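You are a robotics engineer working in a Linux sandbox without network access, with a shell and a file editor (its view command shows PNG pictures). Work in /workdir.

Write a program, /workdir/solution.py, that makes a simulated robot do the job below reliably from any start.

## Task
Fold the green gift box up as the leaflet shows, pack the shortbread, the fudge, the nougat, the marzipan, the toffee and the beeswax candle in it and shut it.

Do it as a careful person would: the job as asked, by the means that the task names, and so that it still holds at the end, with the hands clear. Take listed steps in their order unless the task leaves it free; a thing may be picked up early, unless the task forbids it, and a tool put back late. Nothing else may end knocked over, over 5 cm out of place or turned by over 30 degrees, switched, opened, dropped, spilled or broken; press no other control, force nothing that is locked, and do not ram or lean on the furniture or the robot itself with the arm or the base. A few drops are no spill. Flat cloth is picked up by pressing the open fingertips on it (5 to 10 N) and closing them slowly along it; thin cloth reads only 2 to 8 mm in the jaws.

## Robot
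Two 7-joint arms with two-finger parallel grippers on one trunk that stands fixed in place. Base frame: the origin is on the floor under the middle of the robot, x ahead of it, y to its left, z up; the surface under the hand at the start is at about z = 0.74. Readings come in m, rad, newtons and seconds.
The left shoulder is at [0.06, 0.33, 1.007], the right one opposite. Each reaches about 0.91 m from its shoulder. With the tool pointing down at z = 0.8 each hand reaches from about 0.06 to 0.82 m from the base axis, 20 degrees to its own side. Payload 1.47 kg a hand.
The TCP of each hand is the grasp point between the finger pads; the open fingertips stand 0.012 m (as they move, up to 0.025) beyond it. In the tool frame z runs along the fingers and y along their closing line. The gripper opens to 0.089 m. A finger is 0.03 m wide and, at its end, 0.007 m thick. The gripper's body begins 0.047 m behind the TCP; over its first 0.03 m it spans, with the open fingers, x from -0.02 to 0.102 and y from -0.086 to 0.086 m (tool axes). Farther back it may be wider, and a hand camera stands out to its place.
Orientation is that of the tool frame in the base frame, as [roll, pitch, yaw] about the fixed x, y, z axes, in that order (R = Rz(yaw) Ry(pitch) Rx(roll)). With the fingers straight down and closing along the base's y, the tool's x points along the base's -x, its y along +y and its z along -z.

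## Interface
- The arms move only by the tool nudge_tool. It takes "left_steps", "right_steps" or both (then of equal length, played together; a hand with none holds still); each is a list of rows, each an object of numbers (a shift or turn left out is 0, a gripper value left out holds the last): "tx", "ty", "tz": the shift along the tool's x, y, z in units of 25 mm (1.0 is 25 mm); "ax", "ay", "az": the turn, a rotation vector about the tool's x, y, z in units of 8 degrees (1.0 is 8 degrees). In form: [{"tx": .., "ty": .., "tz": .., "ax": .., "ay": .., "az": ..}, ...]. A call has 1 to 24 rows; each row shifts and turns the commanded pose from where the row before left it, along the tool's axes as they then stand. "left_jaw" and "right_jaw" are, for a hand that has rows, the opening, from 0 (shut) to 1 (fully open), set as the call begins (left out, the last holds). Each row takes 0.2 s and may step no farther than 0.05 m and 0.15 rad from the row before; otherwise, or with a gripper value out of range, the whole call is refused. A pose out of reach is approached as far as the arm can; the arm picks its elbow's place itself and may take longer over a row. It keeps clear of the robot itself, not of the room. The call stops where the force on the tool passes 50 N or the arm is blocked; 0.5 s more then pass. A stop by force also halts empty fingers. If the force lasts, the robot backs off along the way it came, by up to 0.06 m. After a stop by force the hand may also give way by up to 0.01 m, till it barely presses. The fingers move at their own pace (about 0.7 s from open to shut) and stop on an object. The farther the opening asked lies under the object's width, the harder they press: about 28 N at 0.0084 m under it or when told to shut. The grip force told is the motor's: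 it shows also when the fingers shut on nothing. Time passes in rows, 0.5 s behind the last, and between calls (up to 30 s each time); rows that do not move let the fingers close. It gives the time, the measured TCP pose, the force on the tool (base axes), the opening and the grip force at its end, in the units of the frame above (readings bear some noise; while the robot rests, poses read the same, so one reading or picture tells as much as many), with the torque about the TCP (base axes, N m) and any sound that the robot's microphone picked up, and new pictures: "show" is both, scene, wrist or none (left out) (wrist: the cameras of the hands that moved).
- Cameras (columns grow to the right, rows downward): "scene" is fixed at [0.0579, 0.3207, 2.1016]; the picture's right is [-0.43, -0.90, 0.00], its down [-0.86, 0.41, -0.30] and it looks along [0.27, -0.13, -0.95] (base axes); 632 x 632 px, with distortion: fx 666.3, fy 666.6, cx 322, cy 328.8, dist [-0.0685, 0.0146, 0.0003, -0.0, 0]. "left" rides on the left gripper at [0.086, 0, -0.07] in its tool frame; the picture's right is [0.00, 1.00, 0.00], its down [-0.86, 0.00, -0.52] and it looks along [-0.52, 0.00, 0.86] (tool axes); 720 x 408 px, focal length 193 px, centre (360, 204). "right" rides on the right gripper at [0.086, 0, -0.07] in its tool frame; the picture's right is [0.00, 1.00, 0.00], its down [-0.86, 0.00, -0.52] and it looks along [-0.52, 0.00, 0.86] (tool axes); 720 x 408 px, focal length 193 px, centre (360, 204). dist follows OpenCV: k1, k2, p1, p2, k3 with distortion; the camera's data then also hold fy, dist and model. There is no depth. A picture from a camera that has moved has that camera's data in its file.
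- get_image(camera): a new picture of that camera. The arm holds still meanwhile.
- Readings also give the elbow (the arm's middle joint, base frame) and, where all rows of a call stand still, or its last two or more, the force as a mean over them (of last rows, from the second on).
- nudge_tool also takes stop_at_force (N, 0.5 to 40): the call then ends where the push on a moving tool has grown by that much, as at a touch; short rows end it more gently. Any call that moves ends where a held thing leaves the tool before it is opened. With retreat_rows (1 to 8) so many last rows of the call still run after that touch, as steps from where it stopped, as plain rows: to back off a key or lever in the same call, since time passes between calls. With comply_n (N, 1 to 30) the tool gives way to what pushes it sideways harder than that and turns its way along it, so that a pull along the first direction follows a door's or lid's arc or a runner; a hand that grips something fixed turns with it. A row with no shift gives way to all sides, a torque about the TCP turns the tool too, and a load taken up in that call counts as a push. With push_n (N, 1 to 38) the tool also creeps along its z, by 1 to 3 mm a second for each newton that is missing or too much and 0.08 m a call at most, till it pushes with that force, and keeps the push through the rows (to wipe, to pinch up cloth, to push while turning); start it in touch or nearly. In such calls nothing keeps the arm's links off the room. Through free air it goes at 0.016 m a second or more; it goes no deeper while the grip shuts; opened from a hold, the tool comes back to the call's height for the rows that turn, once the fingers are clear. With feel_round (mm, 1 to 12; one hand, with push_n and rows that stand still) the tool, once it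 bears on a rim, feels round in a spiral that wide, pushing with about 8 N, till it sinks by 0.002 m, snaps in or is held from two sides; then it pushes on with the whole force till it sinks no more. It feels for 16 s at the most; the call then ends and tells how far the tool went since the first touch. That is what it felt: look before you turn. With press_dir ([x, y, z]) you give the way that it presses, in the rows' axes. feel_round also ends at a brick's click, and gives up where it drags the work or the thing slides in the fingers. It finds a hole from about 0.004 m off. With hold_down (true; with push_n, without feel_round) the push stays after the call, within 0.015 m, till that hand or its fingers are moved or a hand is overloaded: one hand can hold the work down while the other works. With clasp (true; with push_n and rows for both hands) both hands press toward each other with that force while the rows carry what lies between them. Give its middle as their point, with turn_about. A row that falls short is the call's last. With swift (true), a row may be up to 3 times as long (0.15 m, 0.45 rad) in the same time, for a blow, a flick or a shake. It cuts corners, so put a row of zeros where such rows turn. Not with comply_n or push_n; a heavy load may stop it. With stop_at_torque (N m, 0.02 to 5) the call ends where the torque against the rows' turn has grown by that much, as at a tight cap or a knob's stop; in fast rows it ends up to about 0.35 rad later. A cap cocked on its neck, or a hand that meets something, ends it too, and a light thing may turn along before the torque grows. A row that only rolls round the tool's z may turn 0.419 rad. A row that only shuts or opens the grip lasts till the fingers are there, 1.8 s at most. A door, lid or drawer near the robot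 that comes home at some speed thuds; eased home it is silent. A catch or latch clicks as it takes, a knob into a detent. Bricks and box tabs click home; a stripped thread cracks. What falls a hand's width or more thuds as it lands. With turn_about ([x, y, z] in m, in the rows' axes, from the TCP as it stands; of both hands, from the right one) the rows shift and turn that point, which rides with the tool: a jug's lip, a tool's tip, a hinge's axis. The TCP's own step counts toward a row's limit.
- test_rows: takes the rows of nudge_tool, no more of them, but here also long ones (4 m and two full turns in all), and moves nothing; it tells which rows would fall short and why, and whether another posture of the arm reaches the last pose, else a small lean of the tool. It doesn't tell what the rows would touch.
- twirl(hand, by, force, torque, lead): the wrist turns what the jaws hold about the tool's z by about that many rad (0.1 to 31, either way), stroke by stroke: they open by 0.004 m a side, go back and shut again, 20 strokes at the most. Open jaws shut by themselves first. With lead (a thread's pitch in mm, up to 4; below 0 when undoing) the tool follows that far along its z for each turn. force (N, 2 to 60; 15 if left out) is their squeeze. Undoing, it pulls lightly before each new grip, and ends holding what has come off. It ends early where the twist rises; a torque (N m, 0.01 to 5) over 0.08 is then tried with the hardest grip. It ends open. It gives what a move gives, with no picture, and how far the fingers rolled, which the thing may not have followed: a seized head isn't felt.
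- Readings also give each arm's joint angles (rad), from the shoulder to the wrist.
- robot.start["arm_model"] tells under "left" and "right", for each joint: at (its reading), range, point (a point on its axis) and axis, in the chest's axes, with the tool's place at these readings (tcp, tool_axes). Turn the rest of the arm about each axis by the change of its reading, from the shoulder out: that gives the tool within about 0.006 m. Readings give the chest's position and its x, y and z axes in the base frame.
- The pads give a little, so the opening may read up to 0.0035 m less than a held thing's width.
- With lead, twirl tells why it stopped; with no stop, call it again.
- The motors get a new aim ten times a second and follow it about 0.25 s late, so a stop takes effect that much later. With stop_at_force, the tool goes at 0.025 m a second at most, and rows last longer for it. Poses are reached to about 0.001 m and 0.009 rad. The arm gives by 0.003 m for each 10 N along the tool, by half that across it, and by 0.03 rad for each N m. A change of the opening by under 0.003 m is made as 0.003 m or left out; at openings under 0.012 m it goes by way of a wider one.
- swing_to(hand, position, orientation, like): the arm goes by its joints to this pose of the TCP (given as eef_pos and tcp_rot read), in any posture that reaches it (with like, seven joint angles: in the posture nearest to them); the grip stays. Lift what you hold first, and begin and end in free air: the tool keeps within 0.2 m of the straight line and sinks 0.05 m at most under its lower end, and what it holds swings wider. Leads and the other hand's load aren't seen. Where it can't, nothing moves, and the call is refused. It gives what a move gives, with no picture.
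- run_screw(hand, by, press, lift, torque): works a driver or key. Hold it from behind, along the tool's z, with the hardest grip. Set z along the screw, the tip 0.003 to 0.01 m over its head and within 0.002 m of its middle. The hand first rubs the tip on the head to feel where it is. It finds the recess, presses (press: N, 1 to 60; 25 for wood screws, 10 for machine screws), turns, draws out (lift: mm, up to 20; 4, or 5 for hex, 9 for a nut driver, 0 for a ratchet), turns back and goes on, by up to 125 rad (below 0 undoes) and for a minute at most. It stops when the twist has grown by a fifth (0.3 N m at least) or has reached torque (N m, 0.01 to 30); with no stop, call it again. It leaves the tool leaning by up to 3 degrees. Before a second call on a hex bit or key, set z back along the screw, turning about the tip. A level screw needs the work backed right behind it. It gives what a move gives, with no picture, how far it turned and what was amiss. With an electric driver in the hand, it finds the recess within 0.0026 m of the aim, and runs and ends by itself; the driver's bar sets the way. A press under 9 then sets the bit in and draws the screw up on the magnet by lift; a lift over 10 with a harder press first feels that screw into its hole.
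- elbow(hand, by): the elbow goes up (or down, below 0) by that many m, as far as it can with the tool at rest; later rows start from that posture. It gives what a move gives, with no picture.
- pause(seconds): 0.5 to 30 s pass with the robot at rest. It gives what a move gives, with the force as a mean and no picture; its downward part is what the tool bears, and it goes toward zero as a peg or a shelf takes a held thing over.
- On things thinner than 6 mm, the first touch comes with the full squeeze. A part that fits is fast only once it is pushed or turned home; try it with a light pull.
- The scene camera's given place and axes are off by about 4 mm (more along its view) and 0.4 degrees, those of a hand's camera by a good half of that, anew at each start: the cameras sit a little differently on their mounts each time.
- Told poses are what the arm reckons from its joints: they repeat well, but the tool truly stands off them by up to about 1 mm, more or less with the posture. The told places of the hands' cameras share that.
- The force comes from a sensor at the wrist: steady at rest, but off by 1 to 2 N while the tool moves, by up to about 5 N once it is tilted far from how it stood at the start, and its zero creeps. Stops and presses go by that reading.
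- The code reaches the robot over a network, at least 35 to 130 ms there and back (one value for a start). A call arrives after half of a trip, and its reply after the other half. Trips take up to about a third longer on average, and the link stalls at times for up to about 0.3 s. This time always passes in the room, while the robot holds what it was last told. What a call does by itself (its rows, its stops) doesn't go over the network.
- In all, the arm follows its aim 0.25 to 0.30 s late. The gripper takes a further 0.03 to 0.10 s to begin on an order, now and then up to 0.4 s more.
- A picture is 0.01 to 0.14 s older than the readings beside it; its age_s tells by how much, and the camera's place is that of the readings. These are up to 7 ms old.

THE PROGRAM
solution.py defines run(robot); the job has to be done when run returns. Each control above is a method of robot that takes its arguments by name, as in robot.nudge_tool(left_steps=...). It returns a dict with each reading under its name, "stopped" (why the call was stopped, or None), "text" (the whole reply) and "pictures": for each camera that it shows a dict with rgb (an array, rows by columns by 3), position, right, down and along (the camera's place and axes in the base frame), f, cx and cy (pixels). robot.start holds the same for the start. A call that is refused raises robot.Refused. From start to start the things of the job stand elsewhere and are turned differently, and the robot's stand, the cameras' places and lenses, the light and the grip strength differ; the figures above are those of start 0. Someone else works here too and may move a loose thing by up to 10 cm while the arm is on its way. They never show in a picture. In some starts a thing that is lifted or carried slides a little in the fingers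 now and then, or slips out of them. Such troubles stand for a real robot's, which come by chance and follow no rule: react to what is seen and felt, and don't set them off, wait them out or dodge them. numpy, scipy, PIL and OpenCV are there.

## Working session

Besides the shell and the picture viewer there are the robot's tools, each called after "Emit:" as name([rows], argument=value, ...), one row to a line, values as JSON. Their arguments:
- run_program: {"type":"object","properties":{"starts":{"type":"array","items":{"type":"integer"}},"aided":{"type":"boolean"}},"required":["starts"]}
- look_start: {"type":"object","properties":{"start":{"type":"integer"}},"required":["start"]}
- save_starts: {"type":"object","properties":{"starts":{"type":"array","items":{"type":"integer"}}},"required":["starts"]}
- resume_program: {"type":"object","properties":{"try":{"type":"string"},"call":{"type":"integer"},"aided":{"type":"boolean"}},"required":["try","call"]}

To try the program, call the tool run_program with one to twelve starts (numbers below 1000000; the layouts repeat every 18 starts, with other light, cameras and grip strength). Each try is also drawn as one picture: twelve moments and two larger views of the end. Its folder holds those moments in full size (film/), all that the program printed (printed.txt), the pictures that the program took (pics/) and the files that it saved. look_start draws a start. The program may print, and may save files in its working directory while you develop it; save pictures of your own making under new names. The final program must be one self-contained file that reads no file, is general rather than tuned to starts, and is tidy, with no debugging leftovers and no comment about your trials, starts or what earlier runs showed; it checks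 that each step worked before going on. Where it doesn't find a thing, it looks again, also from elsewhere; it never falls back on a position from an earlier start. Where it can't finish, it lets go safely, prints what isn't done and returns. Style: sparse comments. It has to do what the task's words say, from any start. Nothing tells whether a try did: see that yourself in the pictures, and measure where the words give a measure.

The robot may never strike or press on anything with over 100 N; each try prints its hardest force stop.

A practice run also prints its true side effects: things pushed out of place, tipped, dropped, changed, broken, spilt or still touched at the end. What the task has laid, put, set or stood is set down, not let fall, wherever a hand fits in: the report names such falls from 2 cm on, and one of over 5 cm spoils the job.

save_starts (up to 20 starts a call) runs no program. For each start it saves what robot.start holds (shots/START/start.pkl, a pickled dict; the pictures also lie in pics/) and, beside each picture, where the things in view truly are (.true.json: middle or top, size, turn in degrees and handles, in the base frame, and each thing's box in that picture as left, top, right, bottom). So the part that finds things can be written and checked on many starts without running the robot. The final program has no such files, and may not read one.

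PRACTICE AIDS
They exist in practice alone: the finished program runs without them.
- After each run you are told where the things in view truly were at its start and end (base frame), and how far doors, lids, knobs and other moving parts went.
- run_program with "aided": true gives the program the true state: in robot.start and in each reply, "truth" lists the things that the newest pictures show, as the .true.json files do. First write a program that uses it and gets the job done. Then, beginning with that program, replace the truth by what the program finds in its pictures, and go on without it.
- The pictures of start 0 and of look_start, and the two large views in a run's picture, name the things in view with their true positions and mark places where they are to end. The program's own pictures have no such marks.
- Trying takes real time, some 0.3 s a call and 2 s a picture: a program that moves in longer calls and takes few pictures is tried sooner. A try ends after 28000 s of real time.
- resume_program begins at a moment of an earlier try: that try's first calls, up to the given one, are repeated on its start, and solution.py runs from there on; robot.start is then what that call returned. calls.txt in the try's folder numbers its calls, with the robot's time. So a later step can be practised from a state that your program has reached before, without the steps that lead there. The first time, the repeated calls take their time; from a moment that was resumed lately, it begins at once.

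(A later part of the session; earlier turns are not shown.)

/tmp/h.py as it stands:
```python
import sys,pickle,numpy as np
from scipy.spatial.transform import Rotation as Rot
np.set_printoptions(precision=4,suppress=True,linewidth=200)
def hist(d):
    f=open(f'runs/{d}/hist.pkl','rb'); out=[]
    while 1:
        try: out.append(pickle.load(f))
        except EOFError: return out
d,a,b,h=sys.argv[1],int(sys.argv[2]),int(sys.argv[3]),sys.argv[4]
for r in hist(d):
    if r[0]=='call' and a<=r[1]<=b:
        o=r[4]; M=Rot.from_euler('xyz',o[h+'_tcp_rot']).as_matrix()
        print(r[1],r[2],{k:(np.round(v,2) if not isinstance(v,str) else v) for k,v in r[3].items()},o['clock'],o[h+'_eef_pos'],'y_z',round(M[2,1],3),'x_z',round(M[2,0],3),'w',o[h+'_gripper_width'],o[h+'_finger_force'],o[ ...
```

```bash
cd /workdir; sed -n 300,535p runs/046_start65/log.txt | grep -v " w 0\| L t=\|press 0" | cut -c1-250
```

```text
arrange left score 1.00 cost 0.00 0.21 moves 2 hold (-0.03, 0.17, 0.003) -90.0 [33. -0.  0.]
#493 see () t=774.4 agree=[184.  43.] d=[-0.7  1.3 -0.2] err [ 0.5 -2.2  0.5] base=39 fw=83? wt=84? iw=98? bw=0 lid=8 tuck=1 ns=89(+4) nfe=90? nbe=89(-4) nwg=-0 fs=89 ffe=90? fbe=89 fwg=0
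#495 hold t=778.2 r p=[-30.  169.8  -0.7] F=[ 2.   2.  25.9]  
#496 hold t=779.1 r p=[-30.  169.8  -0.7] F=[ 2.7  2.4 30.6]  
#498 see () t=779.1 agree=[130.  25.] d=[-0.6  0.3 -0. ] err [ 0.1 -1.7  0.5] base=38 fw=83? wt=84? iw=98? bw=0 lid=4(-6) tuck=1 ns=89(+4) nfe=90? nbe=89(-4) nwg=-0(+3) fs=89 ffe=90? fbe=89(+4) fwg=0
#500 in t=782.9 l p=[131.5 206.6   1.2] F=[3.3 0.5 0.1]  
#501 in t=784.2 l p=[129.8 207.2   5.5] F=[11.8  0.5 -0.4]  
#502 a42 t=785.8 l p=[119.4 208.4  25.8] F=[13.3  2.1  5.2]  
#503 a72 t=787.0 l p=[103.5 208.3  37.6] F=[ 9.3  2.8 12.8]  
#506 over t=793.1 l p=[ 83.  205.6  22. ] F=[3.7 0.3 3.3]  
#508 squash t=796.0 l p=[ 54.9 205.   12.1] F=[2.5 0.8 2.5]  bw=34 fbe=89 fs=89 fwg=166 lid=4 nbe=89 ns=89 tuck=1
#512 see ('far wing',) t=801.6 agree=[130.  26.] d=[0.2 0.3 0.7] err [-0.7 -2.3  0.1] base=37 fw=83? wt=84? iw=98? bw=0 lid=4(-5) tuck=1 ns=89(+4) nfe=90? nbe=89(-4) nwg=-0 fs=89 ffe=90? fbe=89 fwg=94
STEP folding the near wing ('near wing',)
arrange right score 1.00 cost 0.00 0.16 moves 2 hold (0.04, 0.24, 0.003) 90.0 [-20.  14.   0.]
#517 see () t=810.3 agree=[144.  37.] d=[-3.2 -8.9 -2.2] err [-0.9 -0.9 -0.1] base=17(+10) fw=83(-31)? wt=84(-37)? iw=98(-28)? bw=0(+17) lid=6 tuck=1 ns=89(+9) nfe=90? nbe=89(-4) nwg=-0 fs=89 ffe=90? fbe=89 fwg=94
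RETRY the box has moved or sprung open
#521 see ('near wing',) t=817.4 agree=[186.  32.] d=[-0.9  0.6 -0.1] err [-1.1 -0.6 -0.2] base=27(-25) fw=52? wt=47? iw=70? bw=31 lid=6(-4) tuck=1 ns=89 nfe=90 nbe=89 nwg=-0(+3) fs=91? ffe=90? fbe=89 fwg=94
STEP locking the front wall again ()
berth [ 0.472  0.096 11.755] [0.    0.045 0.   ]
arrange right score 1.00 cost 0.00 0 moves 1 -90.0
#524 see () t=820.9 agree=[167.  44.] d=[-4.9 19.5  0.2] err [-6.  19.9  1. ] base=2 fw=89(-31) wt=88(-41) iw=91(-21) bw=32? lid=6(-4) tuck=1 ns=89(+4) nfe=90 nbe=89 nwg=3? fs=88? ffe=90? fbe=88? fwg=94(+3)
RETRY the box has moved or sprung open
#528 see ('near wing',) t=826.5 agree=[199.  12.] d=[  4.6 -20.4  -0.8] err [-1.4  0.4  0.2] base=3 fw=59(+26)? wt=88(-40) iw=91(-20) bw=34? lid=7(-6) tuck=1 ns=89(+3) nfe=90 nbe=89 nwg=3(-4)? fs=88? ffe=90? fbe=88? fwg=94
berth [ 0.472  0.095 11.205] [0.    0.015 0.   ]
arrange right score 1.00 cost 0.00 0.15 moves 2 hold (0, 0.05, 0.003) 90.0 [-25.   0.   0.]
#532 see () t=834.6 agree=[202.  32.] d=[0.8 0.6 0. ] err [-0.6  1.1  0.2] base=0 fw=89 wt=88(-35) iw=71? bw=31(+3) lid=7 tuck=-0? ns=89 nfe=90? nbe=89 nwg=-1? fs=89 ffe=90? fbe=89 fwg=92?
#534 hold t=837.8 l p=[ 1.4 50.   2.5] F=[ 0.1 -0.  23.9]  
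#536 see () t=837.8 agree=[139.  60.] d=[ 1.1 -0.8  0. ] err [0.5 0.2 0.3] base=-1 fw=89(-6) wt=88(-34) iw=91(-20) bw=25 lid=5(+4)? tuck=-0? ns=89 nfe=90? nbe=89 nwg=-1? fs=89 ffe=90? fbe=89 fwg=93?
#541 roll t=846.8 r p=[  0.6 -53.1  30.9] F=[-0.4 -0.7  0.2]  bw=25 fbe=89 ffe=90 fw=89 iw=91 nbe=89 nfe=90 wt=88
#554 see () t=860.7 agree=[145.  29.] d=[-3.   0.7 -0.9] err [-1.5 -0.1  0.4] base=0 fw=89 wt=84(-26) iw=96(+26) bw=29 lid=9? tuck=-0? ns=89 nfe=90 nbe=89 nwg=-1? fs=88? ffe=90? fbe=89(-3) fwg=94?
arrange left score 0.91 cost 0.05 0 moves 1 10.0
#586 see ('front wall', 'inner wall') t=895.4 agree=[188.  25.] d=[ 2.8  2.5 -0.9] err [0.4 0.4 0.5] base=-1 fw=89 wt=92(-10) iw=87(+11) bw=29? lid=7(+4)? tuck=-0? ns=90 nfe=90 nbe=89 nwg=-1? fs=90 ffe=90 fbe=86? fwg=95?
straighten right [ 1.46  0.21 -0.68  2.23  0.02  0.58  0.6 ]
arrange right score 1.00 cost 0.00 0 moves 1 -50.0
arrange left score 0.86 cost 0.27 0 moves 1 90.0
#591 see () t=904.6 agree=[221.  24.] d=[-0.7 -1.2  0. ] err [-0.3 -0.8  0.5] base=0 fw=89(-5)? wt=82? iw=98? bw=29 lid=7 tuck=1 ns=90? nfe=90? nbe=89 nwg=-0 fs=90 ffe=90? fbe=89 fwg=94
#594 ridge t=909.1 l p=[  1.3 201.7   4.4] F=[-2.3  1.1 11.8]  bw=30 fbe=89 fs=90 fwg=94 lid=6 nbe=89 tuck=1
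#597 see ('base', 'back wall') t=910.7 agree=[181.  35.] d=[0.8 0.2 0.2] err [ 0.2 -0.9  0.7] base=12 fw=85? wt=82? iw=98? bw=0(+19) lid=6 tuck=1 ns=90 nfe=90? nbe=89 nwg=-0 fs=90 ffe=90? fbe=89 fwg=94
arrange left score 0.89 cost 0.40 0.21 moves 2 hold (0.03, 0.17, 0.003) -90.0 [33. -0.  0.]
#601 see () t=923.1 agree=[128.  14.] d=[-1.   0.2 -0.7] err [-0.7 -1.  -0. ] base=11 fw=84(-32)? wt=82(-35)? iw=98(-28)? bw=0(+21) lid=7 tuck=1(+3) ns=90 nfe=90? nbe=89 nwg=-0(+3) fs=90 ffe=90? fbe=89 fwg=94
RETRY the box has moved or sprung open
#605 see ('near wing',) t=929.0 agree=[145.  31.] d=[-0.7 -0.5 -0.5] err [-0.2 -1.9 -0.5] base=8(-9) fw=52? wt=47? iw=70? bw=30 lid=7 tuck=1 ns=90? nfe=90? nbe=89 nwg=-0(+3) fs=90 ffe=90? fbe=89 fwg=94
STEP locking the front wall again ()
berth [0.472 0.097 8.494] [0.    0.045 0.   ]
arrange right score 1.00 cost 0.00 0 moves 1 -90.0
#608 see () t=932.7 agree=[179.  18.] d=[-0.8  2.2  0.2] err [-0.9  0.3 -0.3] base=-1 fw=89(-5) wt=92(-44) iw=87(-16) bw=30? lid=5? tuck=1 ns=90 nfe=90 nbe=89 nwg=-0 fs=89? ffe=90? fbe=90? fwg=92(+3)?
#610 pinch t=936.9 r p=[-96.2  -0.6  27.8] F=[-0.1 -0.5 -0.3]  
#615 see () t=941.0 agree=[210.  21.] d=[-0.3 -0.7  0.1] err [-0.3 -0.4 -0.2] base=1 fw=85(+4)? wt=92(-45) iw=87(-16) bw=33? lid=7(-3) tuck=1 ns=90 nfe=90 nbe=89 nwg=-0 fs=90? ffe=90? fbe=91? fwg=95?
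arrange right score 1.00 cost 0.00 0.15 moves 2 hold (0, 0.05, 0.003) 90.0 [-25.   0.   0.]
#619 see () t=948.2 agree=[192.  24.] d=[0.3 1.  0.2] err [ 0.1  0.6 -0. ] base=0 fw=89 wt=92(-41) iw=71? bw=30 lid=7 tuck=3? ns=90 nfe=90? nbe=89 nwg=3? fs=90 ffe=90? fbe=89 fwg=93?
#621 hold t=951.2 l p=[ 1.  49.3  2.5] F=[-0.9  0.1 22.6]  
#623 see () t=951.2 agree=[135.  59.] d=[ 1.6 -1.   0.2] err [ 1.7 -0.4  0.1] base=-1 fw=89(-6) wt=92(-41) iw=87(-16) bw=25 lid=7? tuck=3? ns=90 nfe=90? nbe=89(-4) nwg=1? fs=90 ffe=90? fbe=89 fwg=93?
#628 roll t=960.4 r p=[ -0.1 -53.3  30.3] F=[-0.7  0.3  0.3]  bw=25 fbe=89 ffe=90 fw=89 iw=87 nbe=89 nfe=90 wt=92
#641 see () t=973.6 agree=[139.  22.] d=[-2.2  0.8 -0.2] err [-0.5  0.4 -0.1] base=0 fw=89 wt=88(-32) iw=91(+30) bw=29 lid=10? tuck=3? ns=90 nfe=90 nbe=89 nwg=1? fs=88? ffe=90? fbe=89 fwg=94?
arrange left score 1.00 cost 0.00 0 moves 1 10.0
#673 see ('front wall', 'inner wall') t=1008.7 agree=[200.  25.] d=[ 2.6  2.3 -0.9] err [-0.9  0.7 -0. ] base=-1 fw=89 wt=93(-11) iw=86(+12) bw=29? lid=8? tuck=3? ns=90 nfe=90 nbe=89 nwg=1? fs=90 ffe=90 fbe=86? fwg=96?
berth [0.473 0.147 7.956] [ 0.    -0.045  0.   ]
straighten right [ 1.18  0.28 -0.33  2.09 -0.08  0.64  0.77]
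arrange right score 1.00 cost 0.00 0 moves 2 0.0
#678 see () t=1018.6 agree=[136.  64.] d=[1.  0.4 0.1] err [0.2 1.2 0. ] base=-0 fw=89 wt=93(-11) iw=86(+12) bw=30? lid=10? tuck=3? ns=90 nfe=90 nbe=89 nwg=1? fs=90 ffe=90 fbe=88? fwg=95?
#680 pinch t=1023.2 r p=[ -0.1 -73.7  28.1] F=[ 0.1 -0.   0.7]  
#685 see () t=1027.5 agree=[186.  12.] d=[-1.5 -0.1  0. ] err [-0.3  0.1  0.1] base=0 fw=89 wt=91(-9) iw=88(+10) bw=29(+4)? lid=11(-6)? tuck=3(-7)? ns=90 nfe=90 nbe=89? nwg=1? fs=90 ffe=90 fbe=89 fwg=94(-3)?
arrange right score 1.00 cost 0.00 0 moves 1 -48.0
arrange left score 1.00 cost 0.05 0 moves 1 45.0
#689 see () t=1034.1 agree=[151.  24.] d=[ 0.   0.3 -0.2] err [-0.2  0.4 -0.2] base=0 fw=90(+5)? wt=82? iw=98? bw=30 lid=7(+4) tuck=1(+5) ns=90 nfe=90? nbe=89 nwg=-0 fs=89? ffe=90? fbe=89 fwg=94
#692 ridge t=1038.6 l p=[  1.3 200.9   2.8] F=[-1.9 -0.   8.2]  bw=31 fbe=89 fs=90 fwg=94 lid=6 nbe=89 tuck=1
#695 see ('base', 'back wall') t=1040.2 agree=[156.  18.] d=[ 1.7 -0.3  0.6] err [ 1.2 -0.2  0.4] base=12 fw=94(-6)? wt=82? iw=98? bw=0(+26) lid=6(-7) tuck=1(+7) ns=92? nfe=90? nbe=89 nwg=-0 fs=90 ffe=90? fbe=89 fwg=94(+4)
arrange left score 0.50 cost 0.42 0.21 moves 2 hold (0.03, 0.17, 0.003) -90.0 [33. -0.  0.]
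#699 see () t=1055.6 agree=[82. 12.] d=[  5.4 -10.9   0.9] err [ 0.6 -2.2  0.3] base=12 fw=89? wt=82? iw=98? bw=0(+21) lid=7(-4) tuck=1 ns=90 nfe=90? nbe=89 nwg=-0 fs=90 ffe=90? fbe=89 fwg=94
#701 hold t=1061.0 r p=[ 29.  169.3  -1.1] F=[ 2.   0.7 24.7]  
#702 hold t=1062.1 r p=[ 29.  169.2  -1.2] F=[ 0.9  0.4 31.3]  
#704 see () t=1062.1 agree=[ 5. 32.] d=[ 52.1 -74.8  18.9] err [ 52.5 -77.4  19.1] base=37(-25) fw=89? wt=82? iw=98? bw=0(+21) lid=5 tuck=1 ns=90 nfe=90? nbe=89 nwg=-0 fs=90 ffe=90? fbe=89 fwg=94
arrange left score 1.00 cost 0.00 0 moves 1 81.0
arrange right score 1.00 cost 0.00 0 moves 1 -99.0
#710 see ['base', 'front wall', 'wall top', 'inner wall', 'back wall', 'lid', 'tuck', 'near side', 'near front ear', 'near back ear', 'near wing', 'far side', 'far front ear', 'far back ear', 'far wing'] t=1077.0 agree=[269.   4.] d=[-3.1  4.6 -1.6] 
#712 in t=1088.0 l p=[-128.6  203.1   -1.5] F=[-0.2  0.2  0. ]  
#713 in t=1089.2 l p=[-111.1  203.6   -0.4] F=[-0.6  0.3 -0.1]  
#716 in t=1094.1 l p=[-129.9  205.     0.2] F=[-0.3  0.1 -0.3]  
#717 in t=1095.4 l p=[-112.4  204.8    0.3] F=[ 0.   0.1 -0.5]  
#720 in t=1100.1 l p=[-130.   204.5   -0.3] F=[-0.2  0.1 -0.1]  
#721 in t=1101.3 l p=[-111.7  204.3   -0.5] F=[ 0.1 -0.1  0. ]  
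#724 over t=1107.7 l p=[-82.2 219.9  23.4] F=[-0.4 -0.5  0.1]  
#726 squash t=1110.3 l p=[-53.8 219.5  14. ] F=[-0.6  0.2  0.3]  bw=30 fwg=94 fw=89 lid=6 nbe=89 tuck=1 wt=91
#730 see ('near wing',) t=1115.9 agree=[120.  29.] d=[-1.  -6.5 -2.2] err [-0.4 -4.8  0.5] base=9 fw=89(-4) wt=91 iw=88(+9) bw=0(+29) lid=6(-4) tuck=1 ns=93? nfe=90? nbe=89 nwg=-0(-23) fs=92? ffe=90? fbe=87? fwg=95(+5)?
RETRY None
arrange right score 1.00 cost 0.00 0 moves 1 -46.0
straighten right [ 0.66 -0.58 -0.35  2.58 -0.21  1.12  1.15]
arrange left score 1.00 cost 0.00 0 moves 1 90.0
#736 see () t=1127.5 agree=[220.  29.] d=[-0.6  3.8 -0.4] err [-0.9 -1.   0.1] base=11(-9) fw=86(-4)? wt=91? iw=97? bw=32 lid=7 tuck=1 ns=90(+3) nfe=90? nbe=89 nwg=-0(-23) fs=91? ffe=90? fbe=89 fwg=94
#739 ridge t=1132.0 l p=[ -0.7 202.1   2.5] F=[-1.5 -0.6  7.2]  bw=32 fbe=89 fwg=94 lid=6 nbe=89 ns=90 tuck=1
#742 see ('base', 'back wall') t=1133.6 agree=[173.  70.] d=[-1.1  2.3  0.5] err [-2.2  1.3  0.6] base=13 fw=82(-30)? wt=91(-43)? iw=97(-26)? bw=0(+33) lid=6(-17) tuck=1(+6) ns=90(+4) nfe=90? nbe=89 nwg=-0(-18) fs=90(-6)? ffe=90? fbe=89(-3) fwg=94
arrange left score 0.62 cost 0.42 0.21 moves 2 hold (0.03, 0.17, 0.003) -90.0 [33. -0.  0.]
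#747 see () t=1150.4 agree=[88. 35.] d=[-2.3 -2.1 -1.9] err [-3.5 -1.1 -1.4] base=12 fw=52? wt=48? iw=71? bw=0(+25) lid=7(-8) tuck=1 ns=90(+4) nfe=90? nbe=89 nwg=-0(-12) fs=90(-3) ffe=90? fbe=89 fwg=94
RETRY the box has moved or sprung open
#751 see ('near wing',) t=1157.0 agree=[116.  16.] d=[3.2 0.2 0.2] err [ 0.9 -1.6 -0.2] base=9(-11) fw=52? wt=48? iw=71? bw=31 lid=7(-4) tuck=1(+4) ns=90 nfe=90? nbe=89 nwg=-0(+4) fs=90 ffe=90? fbe=89 fwg=94
STEP locking the front wall again ()
berth [0.475 0.093 3.793] [0.    0.045 0.   ]
arrange right score 1.00 cost 0.00 0 moves 1 -90.0
#754 see () t=1160.8 agree=[112.  41.] d=[-1.2 -0.1 -0.1] err [-0.3 -1.6 -0.3] base=-2 fw=89(-36) wt=91(-42) iw=88(-16) bw=34? lid=7 tuck=1 ns=90 nfe=90 nbe=89 nwg=-0(+4) fs=91? ffe=90? fbe=89? fwg=95?
#756 pinch t=1164.8 r p=[-96.    0.1  27.6] F=[ 0.2 -0.   0.5]  
#761 see () t=1168.9 agree=[146.  48.] d=[-0.1 -0.6  0.1] err [-1.3 -2.2 -0.2] base=0 fw=53? wt=91(-43) iw=88(-17) bw=33? lid=7 tuck=1 ns=90 nfe=90 nbe=89 nwg=-0 fs=90? ffe=90? fbe=87? fwg=95?
arrange right score 0.86 cost 0.00 0.17 moves 2 hold (0, 0.05, 0.003) 90.0 [-33.   0.   0.]
#766 see () t=1182.7 agree=[182.  32.] d=[-0.3  2.4  0.2] err [-1.6  0.2  0. ] base=1 fw=89(-26) wt=91(-50) iw=71(-6)? bw=31 lid=7 tuck=2? ns=90 nfe=90? nbe=89 nwg=1? fs=90 ffe=90? fbe=89(-3) fwg=96(-3)?
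#768 hold t=1185.8 l p=[-0.4 50.   2.6] F=[-0.2 -0.1 21.1]  
#770 see () t=1185.8 agree=[86. 43.] d=[ 0.8 -1.4  0.4] err [-0.8 -1.1  0.4] base=-0 fw=89(-23) wt=91(-50) iw=88(-23) bw=15(+16) lid=8? tuck=2? ns=90(+3) nfe=90? nbe=89 nwg=0? fs=90 ffe=90? fbe=89(-3) fwg=92?
arrange left score 1.00 cost 0.00 0 moves 1 86.0
arrange right score 1.00 cost 0.00 0 moves 1 -94.0
#775 see ['base', 'front wall', 'wall top', 'inner wall', 'back wall', 'lid', 'tuck', 'near side', 'near front ear', 'near back ear', 'near wing', 'far side', 'far front ear', 'far back ear', 'far wing'] t=1195.1 agree=[232.   6.] d=[0.7 1.1 0.3] err
#780 roll t=1209.8 r p=[  0.5 -53.4  30. ] F=[ 0.6 -0.2  0.3]  fbe=89 ffe=90 fs=90 fw=89 iw=88 nfe=90 ns=90 wt=91
#792 see () t=1221.2 agree=[131.   6.] d=[-2.   1.6  0.4] err [ 0.1 -0.1 -0.3] base=-0 fw=89 wt=88(-33) iw=91(+30) bw=27? lid=0? tuck=6? ns=90 nfe=90 nbe=89 nwg=-4? fs=90 ffe=90 fbe=86? fwg=96?
arrange left score 0.93 cost 0.00 0 moves 1 10.0
#823 see ('front wall', 'inner wall') t=1254.1 agree=[205.  30.] d=[ 0.7  2.7 -0.9] err [-1.1  0.6 -0.2] base=1 fw=89 wt=93(-11) iw=86(+12) bw=27? lid=1(+3)? tuck=5? ns=90 nfe=90 nbe=89 nwg=-1? fs=90 ffe=90 fbe=86? fwg=95?
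berth [0.473 0.146 3.798] [ 0.    -0.045  0.   ]
arrange right score 1.00 cost 0.00 0 moves 2 0.0
#827 see () t=1262.4 agree=[180.  18.] d=[1.4 0.1 0.2] err [ 0.2  0.7 -0. ] base=-0 fw=89 wt=93(-11) iw=86(+12) bw=25? lid=4? tuck=5? ns=90 nfe=90 nbe=89 nwg=-1? fs=90 ffe=90 fbe=88? fwg=96?
#829 pinch t=1265.8 r p=[  0.1 -73.6  28.3] F=[ 0.3 -0.   0.5]  
#834 see () t=1270.0 agree=[164.  16.] d=[-1.   0.5  0.4] err [0.3 0.2 0.4] base=-0 fw=89 wt=91(-9) iw=88(+10) bw=26? lid=3? tuck=3? ns=90 nfe=90 nbe=89? nwg=-1? fs=90 ffe=90 fbe=89 fwg=96?
arrange right score 1.00 cost 0.00 0 moves 1 -44.0
straighten right [ 0.62 -0.56 -0.32  2.58 -0.19  1.11  1.13]
arrange left score 1.00 cost 0.00 0 moves 1 90.0
#839 see () t=1277.6 agree=[238.  35.] d=[-1.6 -1.6 -0. ] err [-1.3 -1.4  0.3] base=0 fw=89(-5)? wt=82? iw=98? bw=23 lid=8 tuck=1 ns=90? nfe=90? nbe=89 nwg=-0 fs=90 ffe=90? fbe=89 fwg=94
#842 ridge t=1282.1 l p=[ -0.7 201.8   2.7] F=[-1.  -0.5  6.8]  bw=23 fbe=89 fwg=94 lid=6 nbe=89 ns=90 tuck=1
#845 see ('base', 'back wall') t=1283.7 agree=[193.  41.] d=[0.4 0.5 0.1] err [-0.9 -0.9  0.4] base=26(-22) fw=84? wt=82? iw=98? bw=23 lid=6(-7) tuck=1(+5) ns=90 nfe=90? nbe=89 nwg=-0 fs=91? ffe=90? fbe=89(-4) fwg=94
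arrange left score 0.44 cost 0.22 0.21 moves 2 hold (0.03, 0.17, 0.003) -90.0 [33. -0.  0.]
#850 see () t=1300.5 agree=[87. 21.] d=[ 0.3 -1.1 -0.2] err [-0.6 -2.   0.2] base=4(-3) fw=82? wt=82? iw=98? bw=23 lid=7 tuck=1 ns=90 nfe=90? nbe=89 nwg=-0 fs=90 ffe=90? fbe=89 fwg=94
#852 hold t=1305.3 r p=[ 29.5 169.5  -1. ] F=[ 0.9  1.3 26.9]  
#853 hold t=1306.1 r p=[ 29.5 169.5  -1. ] F=[ 0.4  1.  31. ]  
#855 see () t=1306.1 agree=[97. 28.] d=[-0.1  1.4  0.2] err [-0.4 -1.4  0.3] base=30(-7) fw=82? wt=82? iw=98? bw=0 lid=6(-3) tuck=1 ns=90 nfe=90? nbe=89 nwg=-0 fs=90(-3) ffe=90? fbe=89 fwg=94
#857 in t=1310.0 l p=[-131.1  205.4    0.4] F=[-2.  -0.9 -0.2]  
#858 in t=1311.3 l p=[-129.2  206.2   -1.5] F=[-12.8  -2.2   0.2]  
#859 a42 t=1312.9 l p=[-119.7  206.9   24.4] F=[-12.5  -0.4   4.4]  
#860 a72 t=1314.7 l p=[-101.5  206.6   37.7] F=[-9.2 -0.4 15. ]  
#863 over t=1321.5 l p=[-81.1 220.9  23.5] F=[-2.5  0.3  4.4]  
#865 squash t=1324.3 l p=[-53.8 219.9  15.7] F=[-0.4 -0.8  1.7]  bw=24 fbe=89 fs=90 fwg=94 lid=6 nbe=89 ns=90 nwg=165 tuck=1
#869 see ('near wing',) t=1330.7 agree=[127.  19.] d=[ 1.3 -1.2 -0.2] err [ 1.9 -2.6  0.2] base=30(-6) fw=82? wt=82? iw=98? bw=0 lid=6(-7) tuck=1 ns=90 nfe=90? nbe=89 nwg=93 fs=90(-6) ffe=90? fbe=89 fwg=94
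STEP folding the tuck ('tuck',)
arrange left score 0.62 cost 0.02 0.00 moves 1 hold (0.03, 0.17, 0.003) -90.0 [33. -0.  0.]
#873 see () t=1340.9 agree=[127.  13.] d=[-1.8 -0.1 -0.3] err [ 0.1 -2.7 -0.2] base=30(-5) fw=82? wt=82? iw=98? bw=0 lid=6(-8) tuck=1 ns=93? nfe=90? nbe=89 nwg=93 fs=90(-7) ffe=90? fbe=89 fwg=94
```

```bash
cd /workdir; awk '/packing the toffee/{f=1} f' runs/046_start61/log.txt | cut -c1-220 | head -60; python /tmp/h.py 046_start61 405 424 right; tail -20 runs/046_start61/printed.txt; ls runs/046_start61
```

```text
STEP packing the toffee ('toffee',)
arrange right score 1.00 cost 0.04 0 moves 1 -143.0
arrange right score 1.00 cost 0.18 0 moves 1 -173.0
resync [-0.6 -0.4 -2.2] [-0.001  0.001  0.004]
#409 spot2 toffee 0.83 local [  97.2 -188.7    0. ] 0 err [-0.7  0.9] -79 tilt 0 z [0.74, 0.759]
#409 spot2 candle 0.90 local [ -69.8 -226.4    0. ] 0 err [-1.7  0.9] 57 tilt 0 z [0.74, 0.761]
arrange right score 1.00 cost 1.13 0 moves 1 172.0
#411 spot1 toffee 0.72 local [  96.2 -188.5    0. ] 0 err [-1.7  0.9] -79 tilt 0 z [0.74, 0.759]
#413 spot1 toffee 0.64 local [  95.4 -187.4    0. ] 0 err [-2.7  1.9] -79 tilt 0 z [0.74, 0.759]
#415 grip 0.043 0.0421 18.3 t=658.0 r p=[  90.6 -186.6    9. ] F=[ 0.   0.2 -0.1]  
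arrange right score 1.00 cost 0.00 0 moves 1 -90.0
   stopped: stopped in row 8 (right hand): the held thing left the tool; the commanded pose is now the measured one
RETRY None
straighten right [ 1.09  0.14 -0.39  2.26  0.39  0.74  1.5 ]
arrange right score 1.00 cost 0.00 0 moves 1 -173.0
arrange right score 1.00 cost 0.00 0 moves 1 -173.0
#426 spot2 toffee 0.61 local [-33.1 -40.7   0. ] 0 err [-0.7  0.9] -9 tilt 0 z [0.743, 0.762]
#426 spot2 candle 0.88 local [ -69.8 -226.4    0. ] 0 err [-1.7  0.9] 57 tilt 0 z [0.74, 0.761]
arrange right score 1.00 cost 3.12 0 moves 1 -8.0
#429 spot1 toffee 0.68 local [-35.4 -42.4   0. ] 0 err [-2.7 -1.1] -9 tilt 0 z [0.743, 0.762]
   stopped: stopped in row 3 (right hand): the force on the tool changed by as much as was asked; the commanded pose now lies on the row's line, as far along as t
RETRY None
arrange right score 1.00 cost 0.00 0 moves 1 -173.0
straighten right [ 1.27 -0.14 -0.46  2.29 -0.08  0.98 -2.55]
arrange right score 1.00 cost 0.00 0 moves 1 -173.0
#436 spot2 toffee 0.58 local [-33.1 -40.7   0. ] 0 err [-0.7  0.9] -9 tilt 0 z [0.743, 0.762]
#436 spot2 candle 0.89 local [ -69.8 -226.4    0. ] 0 err [-1.7  0.9] 57 tilt 0 z [0.74, 0.761]
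#436 spot2 toffee 0.58 local [-33.1 -40.7   0. ] 0 err [-0.7  0.9] -9 tilt 0 z [0.743, 0.762]
arrange right score 1.00 cost 3.55 0 moves 1 -8.0
#439 spot1 toffee 0.67 local [-34.4 -42.6   0. ] 0 err [-1.7 -1.1] -9 tilt 0 z [0.743, 0.762]
   stopped: stopped in row 3 (right hand): the force on the tool changed by as much as was asked; the commanded pose now lies on the row's line, as far along as t
RETRY None
arrange right score 1.00 cost 0.00 0 moves 1 -173.0
straighten right [ 1.1  -0.13 -0.3   2.29 -0.05  0.98 -2.57]
arrange right score 1.00 cost 0.00 0 moves 1 -173.0
#446 spot2 toffee 0.57 local [-33.1 -40.7   0. ] 0 err [-0.7  0.9] -9 tilt 0 z [0.743, 0.762]
#446 spot2 candle 0.87 local [ -69.8 -226.4    0. ] 0 err [-1.7  0.9] 57 tilt 0 z [0.74, 0.761]
#446 spot2 toffee 0.57 local [-33.1 -40.7   0. ] 0 err [-0.7  0.9] -9 tilt 0 z [0.743, 0.762]
arrange right score 1.00 cost 4.04 0 moves 1 -8.0
#449 spot1 toffee 0.68 local [-35.4 -42.4   0. ] 0 err [-2.7 -1.1] -9 tilt 0 z [0.743, 0.762]
   stopped: stopped in row 3 (right hand): the force on the tool changed by as much as was asked; the commanded pose now lies on the row's line, as far along as t
RETRY None
arrange right score 1.00 cost 0.00 0 moves 1 -173.0
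straighten right [ 1.11 -0.14 -0.3   2.3  -0.06  0.97 -2.56]
arrange right score 1.00 cost 0.00 0 moves 1 -173.0
#456 spot2 toffee 0.58 local [-33.1 -40.7   0. ] 0 err [-0.7  0.9] -9 tilt 0 z [0.743, 0.762]
#456 spot2 candle 0.88 local [ -69.8 -226.4    0. ] 0 err [-1.7  0.9] 57 tilt 0 z [0.74, 0.761]
#456 spot2 toffee 0.58 local [-33.1 -40.7   0. ] 0 err [-0.7  0.9] -9 tilt 0 z [0.743, 0.762]
arrange right score 1.00 cost 4.50 0 moves 1 22.0
#459 spot1 toffee 0.59 local [-35.5 -43.4   0. ] 0 err [-2.7 -2.1] -9 tilt 0 z [0.743, 0.762]
   stopped: stopped in row 3 (right hand): the force on the tool changed by as much as was asked; the commanded pose now lies on the row's line, as far along as t
RETRY None
arrange right score 1.00 cost 0.00 0 moves 1 -173.0
arrange right score 1.00 cost 0.00 0 moves 1 -173.0
#465 spot2 toffee 0.58 local [-33.1 -40.7   0. ] 0 err [-0.7  0.9] -9 tilt 0 z [0.743, 0.762]
#465 spot2 candle 0.88 local [ -69.8 -226.4    0. ] 0 err [-1.7  0.9] 57 tilt 0 z [0.74, 0.761]
#465 spot2 toffee 0.58 local [-33.1 -40.7   0. ] 0 err [-0.7  0.9] -9 tilt 0 z [0.743, 0.762]
arrange right score 1.00 cost 4.55 0 moves 1 -38.0
#468 spot1 toffee 0.69 local [-34.1 -40.6   0. ] 0 err [-1.7  0.9] -9 tilt 0 z [0.743, 0.762]
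#470 spot1 toffee 0.75 local [-34.1 -40.6   0. ] 0 err [-1.7  0.9] -9 tilt 0 z [0.743, 0.762]
405 nudge_tool {'right_jaw': np.float64(1.0)} 641.2 [0.498, -0.196, 0.9738] y_z 0.004 x_z 0.0 w 0.0889 0.1 [0.5, -0.1, -0.7] 
406 nudge_tool {'right_jaw': np.float64(1.0)} 646.6 [0.554, -0.0786, 0.9281] y_z 0.001 x_z 0.002 w 0.0889 0.0 [0.5, -0.4, -0.8] 
407 nudge_tool {'right_jaw': np.float64(1.0)} 647.5 [0.5538, -0.0788, 0.9278] y_z -0.0 x_z 0.001 w 0.0889 0.1 [0.3, -0.2, -1.0] 
408 nudge_tool {} 648.4 [0.5547, -0.0781, 0.9297] y_z -0.0 x_z 0.001 w 0.0889 0.1 [0.5, -0.2, -1.1] 
410 nudge_tool {'right_jaw': np.float64(0.69)} 651.6 [0.533, -0.1182, 0.8371] y_z -0.004 x_z -0.209 w 0.0608 0.0 [0.3, -0.5, -0.8] 
412 nudge_tool {'stop_at_force': np.int64(8)} 654.1 [0.5327, -0.1186, 0.8001] y_z -0.004 x_z -0.209 w 0.0608 0.0 [0.3, -0.3, -1.1] 
414 nudge_tool {'stop_at_force': np.int64(8)} 656.4 [0.532, -0.1174, 0.7728] y_z -0.004 x_z -0.209 w 0.0608 0.0 [0.5, -0.4, -1.0] 
415 nudge_tool {'right_jaw': np.float64(0.43)} 658.0 [0.5313, -0.1169, 0.7728] y_z -0.004 x_z -0.209 w 0.0421 18.3 [0.3, -0.3, -0.9] 
416 nudge_tool {} 659.4 [0.5312, -0.1172, 0.8374] y_z -0.004 x_z -0.207 w 0.0421 18.2 [0.2, -0.4, -1.8] 
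417 nudge_tool {'right_jaw': np.float64(0.43)} 665.0 [0.4299, -0.0271, 0.838] y_z -0.002 x_z -0.203 w 0.0396 16.3 [0.6, -0.3, -1.3] 
418 nudge_tool {'right_jaw': np.float64(0.43)} 667.0 [0.3909, -0.0022, 0.8379] y_z 0.002 x_z -0.208 w 0.0374 0.1 [0.4, 0.2, -0.9] stopped in row 8 (right hand): the held 
419 nudge_tool {'right_jaw': np.float64(0.58)} 668.4 [0.3907, -0.0023, 0.838] y_z 0.002 x_z -0.207 w 0.0508 0.0 [0.4, 0.0, -1.2] 
420 nudge_tool {} 669.4 [0.391, -0.0021, 0.8494] y_z 0.002 x_z -0.207 w 0.0508 0.0 [0.3, 0.1, -1.1] 
421 swing_to {'hand': 'right', 'position': array([ 0.39, -0.  ,  0.85]), 'like': array([0.71, 0.13, 0.  , 2.27, 0.31, 0.72, 1.56]), 'orientation': array([-3.14,  0.21, -1.08])} 670.6 [0.3911, -0.0025, 0.8496] y_z 0.002 x_z -0.207 w 0.0508 0.2 [0.4, -0.2, -0.9] 
422 nudge_tool {'right_jaw': np.float64(1.0)} 676.1 [0.3655, -0.0285, 0.9546] y_z -0.017 x_z 0.073 w 0.0889 0.1 [0.5, -0.3, -1.4] 
423 nudge_tool {'right_jaw': np.float64(1.0)} 679.3 [0.3526, -0.0426, 0.9297] y_z 0.002 x_z 0.0 w 0.0889 0.0 [0.3, -0.1, -0.8] 
Not done: packing the toffee and all that follows (repeating it does not help).
calls.txt
film
film.png
hist.pkl
log.txt
pics
printed.txt
solution.py
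```

```bash
cd /workdir; grep -l "left the tool" runs/*/log.txt; grep -h -B3 -A3 "left the tool" runs/04[0-6]*/log.txt runs/039*/log.txt | cut -c1-200 | head -120
```

```text
runs/027_start3/log.txt
runs/037_start3/log.txt
runs/038_start1/log.txt
runs/038_start7/log.txt
runs/039_start11/log.txt
runs/039_start14/log.txt
runs/039_start15/log.txt
runs/039_start17/log.txt
runs/040_start0/log.txt
runs/040_start11/log.txt
runs/040_start19/log.txt
runs/040_start25/log.txt
runs/040_start26/log.txt
runs/040_start30/log.txt
runs/040_start5/log.txt
runs/041_start26/log.txt
runs/041_start28/log.txt
runs/041_start34/log.txt
runs/041_start35/log.txt
runs/041_start36/log.txt
runs/041_start4/log.txt
runs/041_start41/log.txt
runs/041_start47/log.txt
runs/046_start58/log.txt
runs/046_start59/log.txt
runs/046_start61/log.txt
runs/046_start69/log.txt
#490 outside t=804.0 r p=[   0.4 -120.4   82.7] F=[-0.1  0.   0.2]  bw=90 fbe=90 fw=89 iw=93 lid=66 nbe=90 tuck=53 wt=86
#492 tucked t=807.4 r p=[  0.1 -78.2  51.9] F=[ 0.1 -3.2  0.1]  bw=89 fbe=90 fw=89 iw=93 lid=66 nfe=90 tuck=93 wt=86
#494 down t=809.1 l p=[ 1.1 37.6 38. ] F=[-0.8  2.7  4.7]  bw=88 fbe=89 fw=89 iw=93 lid=78 nbe=89 tuck=97 wt=86
   stopped: stopped in row 15 (left hand): the held thing left the tool; the commanded pose is now the measured one
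#497 home t=813.8 r p=[  1.  -60.1  52.4] F=[-2.2 -1.9  8.9]  bw=87 fbe=89 fw=89 iw=93 lid=92 nbe=89 tuck=88 wt=86
#502 see ('back wall', 'lid', 'tuck') t=821.2 agree=[204.   7.] d=[0.5 2.5 0.3] err [-0.1  0.3 -0.2] base=1 fw=89 wt=86 iw=93 bw=87 lid=92 tuck=88 ns=94(-4)? nfe=87? nbe=89 nwg=97? fs=90? ffe=86? fbe=
arrange left score 1.00 cost 0.00 0 moves 1 55.0
--
#164 w 0.013 0.0216 26.2 t=255.7 r p=[  0.6 -69.5  33.2] F=[-5.8 -2.9 17.1]  
#166 w 0 0.0168 24.1 t=257.4 r p=[  0.8 -71.6  30.3] F=[-4.1 -2.  13.1]  fbe=84 ffe=90 fw=90 iw=126 nbe=82 nfe=90 wt=32
#167 w 0.02 0.0211 3.3 t=259.3 r p=[ -0.9 -69.3  24. ] F=[-1.7  0.3  2.4]  
   stopped: stopped in row 4 (right hand): the held thing left the tool; the commanded pose is now the measured one
#169 w 0.02 0.0221 4.5 t=262.9 r p=[-43.4 -69.5  17.7] F=[ 5.7 -0.6  4.8]  
#171 w 0 0.0091 26.6 t=264.7 r p=[-44.  -75.6  15. ] F=[ 3.7 -3.8  4.2]  fbe=84 fw=91 iw=123 nbe=82 nfe=90 ns=88 wt=56
#172 w 0.0125 0.0141 4.0 t=266.6 r p=[-46.  -73.2  15.5] F=[ 3.9 -1.2  3.3]  
--
#261 see () t=390.4 agree=[146.  18.] d=[-0.1  0.1 -0. ] err [-1.5 -1.4  0.1] base=38 fw=84? wt=84? iw=94? bw=0 ns=89 nfe=90? nbe=84 fs=89? ffe=90? fbe=84(+3) fwg=94
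#263 in t=393.2 r p=[-131.4  206.1   -0.5] F=[-2.2  0.5  0.2]  
#264 in t=395.0 r p=[-130.3  206.    -0.9] F=[-14.1  -4.2   3.3]  
   stopped: stopped in row 3 (right hand): the held thing left the tool; the commanded pose is now the measured one
#266 a42 t=398.6 r p=[-113.2  204.3   19.1] F=[ 0.1  0.3 -0.3]  
#269 in t=403.6 r p=[-130.6  205.7    1.2] F=[0.2 0.1 0. ]  
#270 in t=404.9 r p=[-128.   206.1    0.4] F=[-13.6  -6.9   3.5]  
   stopped: stopped in row 3 (right hand): the held thing left the tool; the commanded pose is now the measured one
#272 a42 t=407.6 r p=[-121.2  206.8   17.9] F=[-11.3  -1.6  -0.7]  
#273 a72 t=409.4 r p=[-97.1 204.2  24.7] F=[-3.1 -1.1 -0.5]  
#276 over t=415.6 r p=[-81.  220.6  26.1] F=[-3.7 -1.4  2.8]  
--
#413 spot1 toffee 0.72 local [  80.1 -345.     0. ] 0 err [ 1.7 -0.3] -47 tilt 0 z [0.74, 0.759]
#415 grip 0.043 0.0408 17.1 t=667.0 r p=[  82.2 -344.9   15.2] F=[0.3 0.6 6.4]  
arrange right score 1.00 cost 0.00 0 moves 1 -90.0
   stopped: stopped in row 4 (right hand): the held thing left the tool; the commanded pose is now the measured one
RETRY
arrange right score 1.00 cost 0.04 0 moves 1 -140.0
arrange right score 1.00 cost 0.04 0 moves 1 -140.0
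--
#451 cradle t=705.3 l p=[-0.4 36.9 54. ] F=[0.2 1.8 2.1]  bw=90 ffe=90 fw=89 iw=93 lid=64 nfe=90 tuck=54 wt=86
#453 outside t=708.0 r p=[   0.6 -120.7   83. ] F=[ 0.2  0.4 -0.3]  bw=90 fbe=90 fw=89 iw=93 lid=65 nbe=90 tuck=54 wt=86
#455 tucked t=711.2 r p=[  0.4 -79.3  52.1] F=[ 0.9 -2.6 -0.1]  bw=89 ffe=90 fw=89 iw=93 lid=64 nfe=90 tuck=92 wt=86
   stopped: stopped in row 5 (left hand): the held thing left the tool; the commanded pose is now the measured one
#458 down t=714.1 l p=[ 0.3 37.8 37.1] F=[-1.1  2.6  3.4]  bw=87 fbe=89 fw=89 iw=93 lid=80 nbe=89 tuck=93 wt=86
#460 home t=718.2 r p=[  0.2 -59.4  52.4] F=[-5.2 -2.  14.2]  bw=87 fbe=89 fw=90 iw=93 lid=92 nbe=89 tuck=88 wt=86
#465 see ('back wall', 'lid', 'tuck') t=725.3 agree=[203.  12.] d=[0.1 2.6 0.2] err [-1.   1.3 -0.3] base=1 fw=89(-4) wt=86 iw=93 bw=87 lid=92 tuck=87 ns=95(-5)? nfe=90? nbe=89 nwg=97? fs=92? ffe=86? 
--
#160 w 0.013 0.0255 22.2 t=253.3 r p=[  2.2 -64.1  34.4] F=[-4.3  4.5 18.2]  
#162 w 0 0.0216 22.2 t=255.1 r p=[  2.3 -66.   30.5] F=[-3.2  4.6 14.2]  fbe=84 ffe=90 fw=90 iw=120 nbe=83 nfe=90 wt=29
#163 w 0.02 0.0224 5.3 t=257.0 r p=[  1.6 -65.6  25.4] F=[0.3 4.7 1.7]  
   stopped: stopped in row 8 (right hand): the held thing left the tool; the commanded pose is now the measured one
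#165 w 0.02 0.0216 4.1 t=260.9 r p=[-46.4 -66.7  15.6] F=[3.9 0.3 4.2]  
#167 w 0 0.0092 25.2 t=262.7 r p=[-47.1 -72.8  12.8] F=[ 3.  -0.9  2.9]  fbe=84 fw=91 iw=122 nbe=83 nfe=90 ns=88 wt=57
#168 w 0.0125 0.0137 2.5 t=265.1 r p=[-48.2 -70.7  13.5] F=[2.4 1.4 1.5]  
--
arrange left score 0.84 cost 0.00 0 moves 1 10.0
#174 press 0.003 t=274.8 l p=[ 80.8 -71.8  53.3] F=[-4.1  2.2 12.6]  
#175 press 0.008 t=275.8 l p=[ 81.1 -71.5  52.8] F=[-6.8  1.5 21.8]  
   stopped: stopped in row 2 (right hand): the held thing left the tool; the commanded pose is now the measured one
#177 press 0.012 t=279.2 l p=[ 82.4 -70.8  51.7] F=[-7.3  1.9 28.6]  
#178 press 0.015 t=280.3 l p=[ 82.6 -70.8  51.6] F=[-9.5  1.6 34.7]  
#179 w 0.016 0.0165 0.1 t=281.5 r p=[-49.7 -72.   11.9] F=[ 0.1  0.2 -0.1]  
--
#518 outside t=892.9 r p=[   0.8 -119.9   83.4] F=[ 0.5 -0.2  0.4]  bw=90 fbe=90 fw=89 iw=92 lid=65 nbe=90 tuck=53 wt=87
#520 tucked t=896.3 r p=[  0.  -77.9  53.8] F=[ 0.9 -2.7  0.2]  bw=90 ffe=90 fw=89 iw=92 lid=65 nfe=90 tuck=96 wt=87
#522 down t=898.0 l p=[ 0.1 37.2 37.7] F=[-0.3  3.3  5.1]  bw=88 fbe=89 fw=89 iw=92 lid=78 nbe=89 tuck=98 wt=87
   stopped: stopped in row 15 (left hand): the held thing left the tool; the commanded pose is now the measured one
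#525 home t=902.6 r p=[  1.1 -59.3  53.1] F=[-4.4 -2.2 12.6]  bw=87 fbe=89 fw=90 iw=92 lid=92 nbe=89 tuck=87 wt=87
#530 see ('back wall', 'lid', 'tuck') t=909.9 agree=[210.   6.] d=[1.  1.8 0.2] err [-0.1  0.9  0.1] base=0 fw=89(-4) wt=87 iw=92 bw=87 lid=92 tuck=87 ns=96(-5)? nfe=91? nbe=89 nwg=101? fs=91? ffe=90?
arrange left score 1.00 cost 0.00 0 moves 1 62.0
--
arrange left score 0.89 cost 0.00 0 moves 1 10.0
#193 press 0.003 t=308.6 l p=[ 81.8 -73.3  54.5] F=[-3.2  0.4 12.9]  
#194 press 0.008 t=309.6 l p=[ 82.  -73.5  54.1] F=[-5.8  0.1 20.4]  
   stopped: stopped in row 2 (right hand): the held thing left the tool; the commanded pose is now the measured one
#196 press 0.012 t=313.2 l p=[ 83.8 -70.3  52.4] F=[-4.1  2.  23.2]  
#197 press 0.015 t=314.2 l p=[ 83.9 -70.1  52.2] F=[-6.   1.5 28.7]  
#198 press 0.018 t=315.2 l p=[ 84.  -70.   52.2] F=[-7.5  1.7 32.3]  
--
#359 spot1 nougat 0.85 local [  33.5 -141.3    0. ] 42.0 err [-0.6  0.5] 0 tilt 0 z [0.74, 0.76]
#361 spot1 nougat 0.88 local [  33.6 -140.3    0. ] 42.0 err [-0.6  1.5] 0 tilt 0 z [0.74, 0.76]
#363 grip 0.026 0.0269 16.3 t=544.1 r p=[  32.7 -140.5    8.9] F=[-0.1  0.4  0.4]  
   stopped: stopped in row 4 (right hand): the held thing left the tool; the commanded pose is now the measured one
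RETRY
arrange right score 1.00 cost 0.04 0 moves 1 -141.0
arrange right score 1.00 cost 0.04 0 moves 1 -141.0
--
#298 see () t=423.9 agree=[166.  16.] d=[-0.4 -0.3 -0.1] err [-1.  -1.4 -0.3] base=38 fw=85? wt=85? iw=94? bw=0 ns=89 nfe=90? nbe=84 fs=88? ffe=90? fbe=84 fwg=95
#300 in t=426.8 r p=[-131.9  204.5   -0.6] F=[-1.8 -0.4  0.3]  
#301 in t=428.6 r p=[-131.   204.6   -1.2] F=[-14.4  -5.7   1.8]  
   stopped: stopped in row 3 (right hand): the held thing left the tool; the commanded pose is now the measured one
#303 a42 t=431.4 r p=[-114.6  204.5   21.4] F=[0.1 0.3 0.1]  
#306 in t=435.8 r p=[-132.5  205.5    1.4] F=[-0.3 -0.1 -0.5]  
#307 in t=437.0 r p=[-128.8  206.2    0.3] F=[-14.   -6.1   3. ]  
   stopped: stopped in row 3 (right hand): the held thing left the tool; the commanded pose is now the measured one
#309 a42 t=439.9 r p=[-113.3  205.3   21.1] F=[ 0.2 -0.4 -0.8]  
#312 in t=444.1 r p=[-130.3  204.1    1.3] F=[-0.5 -0.2 -0.7]  
#313 in t=445.3 r p=[-126.5  204.8   -0. ] F=[-14.   -5.6   2.6]  
   stopped: stopped in row 3 (right hand): the held thing left the tool; the commanded pose is now the measured one
#315 a42 t=448.0 r p=[-119.4  206.    20.2] F=[-11.8  -2.1   0.4]  
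#316 a72 t=449.2 r p=[-99.4 204.6  26.2] F=[-4.7  0.5  1.9]  
#319 over t=455.3 r p=[-82.5 223.2  25.3] F=[-4.4  1.   3.2]  
--
#523 outside t=788.5 r p=[   1.6 -120.3   83.4] F=[-0.5 -0.  -0.2]  bw=90 fbe=90 fw=89 iw=94 lid=64 nbe=90 tuck=52 wt=85
#525 tucked t=791.7 r p=[  2.  -78.3  53.3] F=[-0.2 -3.1 -0.2]  bw=89 ffe=90 fw=89 iw=94 lid=65 nfe=90 tuck=95 wt=85
#527 down t=793.4 l p=[ 0.  37.  39.9] F=[-0.8  2.5  4.6]  bw=87 fbe=89 fw=89 iw=94 lid=77 nbe=89 tuck=100 wt=85
   stopped: stopped in row 15 (left hand): the held thing left the tool; the commanded pose is now the measured one
#530 home t=798.0 r p=[  0.5 -60.6  52.6] F=[-4.2 -2.3  9.4]  bw=87 fbe=89 fw=89 iw=94 lid=92 nbe=89 tuck=88 wt=85
#535 see ('back wall', 'lid', 'tuck') t=805.2 agree=[207.   6.] d=[ 1.2 -0.1 -0. ] err [1.  0.2 0.3] base=-0 fw=89 wt=85(+4) iw=94 bw=87 lid=92 tuck=87 ns=92? nfe=90? nbe=89 nwg=93? fs=93? ffe=90? fbe
arrange left score 1.00 cost 0.00 0 moves 1 61.0
--
#465 cradle t=723.9 l p=[-0.1 37.6 53. ] F=[0.5 0.1 1.9]  bw=90 ffe=90 fw=89 iw=93 lid=65 nfe=90 tuck=53 wt=86
#467 outside t=726.6 r p=[   0.4 -121.    82.1] F=[-1.1  0.7 -0.1]  bw=90 fbe=90 fw=89 iw=93 lid=65 nbe=90 tuck=53 wt=86
#469 tucked t=729.9 r p=[ -0.1 -79.9  52.9] F=[ 0.  -2.3  0.4]  bw=87 ffe=90 fw=89 iw=93 lid=67 nfe=90 tuck=88 wt=86
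   stopped: stopped in row 5 (left hand): the held thing left the tool; the commanded pose is now the measured one
#472 down t=733.0 l p=[ 0.3 37.9 37. ] F=[-0.7  3.   2.3]  bw=86 fbe=89 fw=89 iw=93 lid=81 nbe=89 tuck=92 wt=86
#475 home t=739.7 r p=[ -0.2 -60.   52.1] F=[-5.9 -1.3 13.7]  bw=87 fbe=89 fw=89 iw=93 lid=92 nbe=89 tuck=87 wt=86
#480 see ('back wall', 'lid', 'tuck') t=746.7 agree=[201.   6.] d=[ 1.5  1.3 -0.1] err [ 0.2  0.6 -0.3] base=0 fw=89(-4) wt=86 iw=93(+5) bw=87 lid=92 tuck=87 ns=93(-3)? nfe=89? nbe=89 nwg=99? fs=92? f
--
#166 w 0.013 0.0223 22.3 t=269.3 r p=[  0.3 -67.6  30.8] F=[-3.1 -1.4 15.6]  
#168 w 0 0.0163 21.1 t=271.2 r p=[  0.4 -70.5  26.5] F=[-1.7 -1.  10. ]  fbe=82 ffe=90 fw=90 iw=125 nbe=82 nfe=90 wt=36
#169 w 0.02 0.0216 3.5 t=272.4 r p=[ -0.5 -68.3  22.9] F=[-1.5 -1.7  1.1]  
   stopped: stopped in row 5 (right hand): the held thing left the tool; the commanded pose is now the measured one
```

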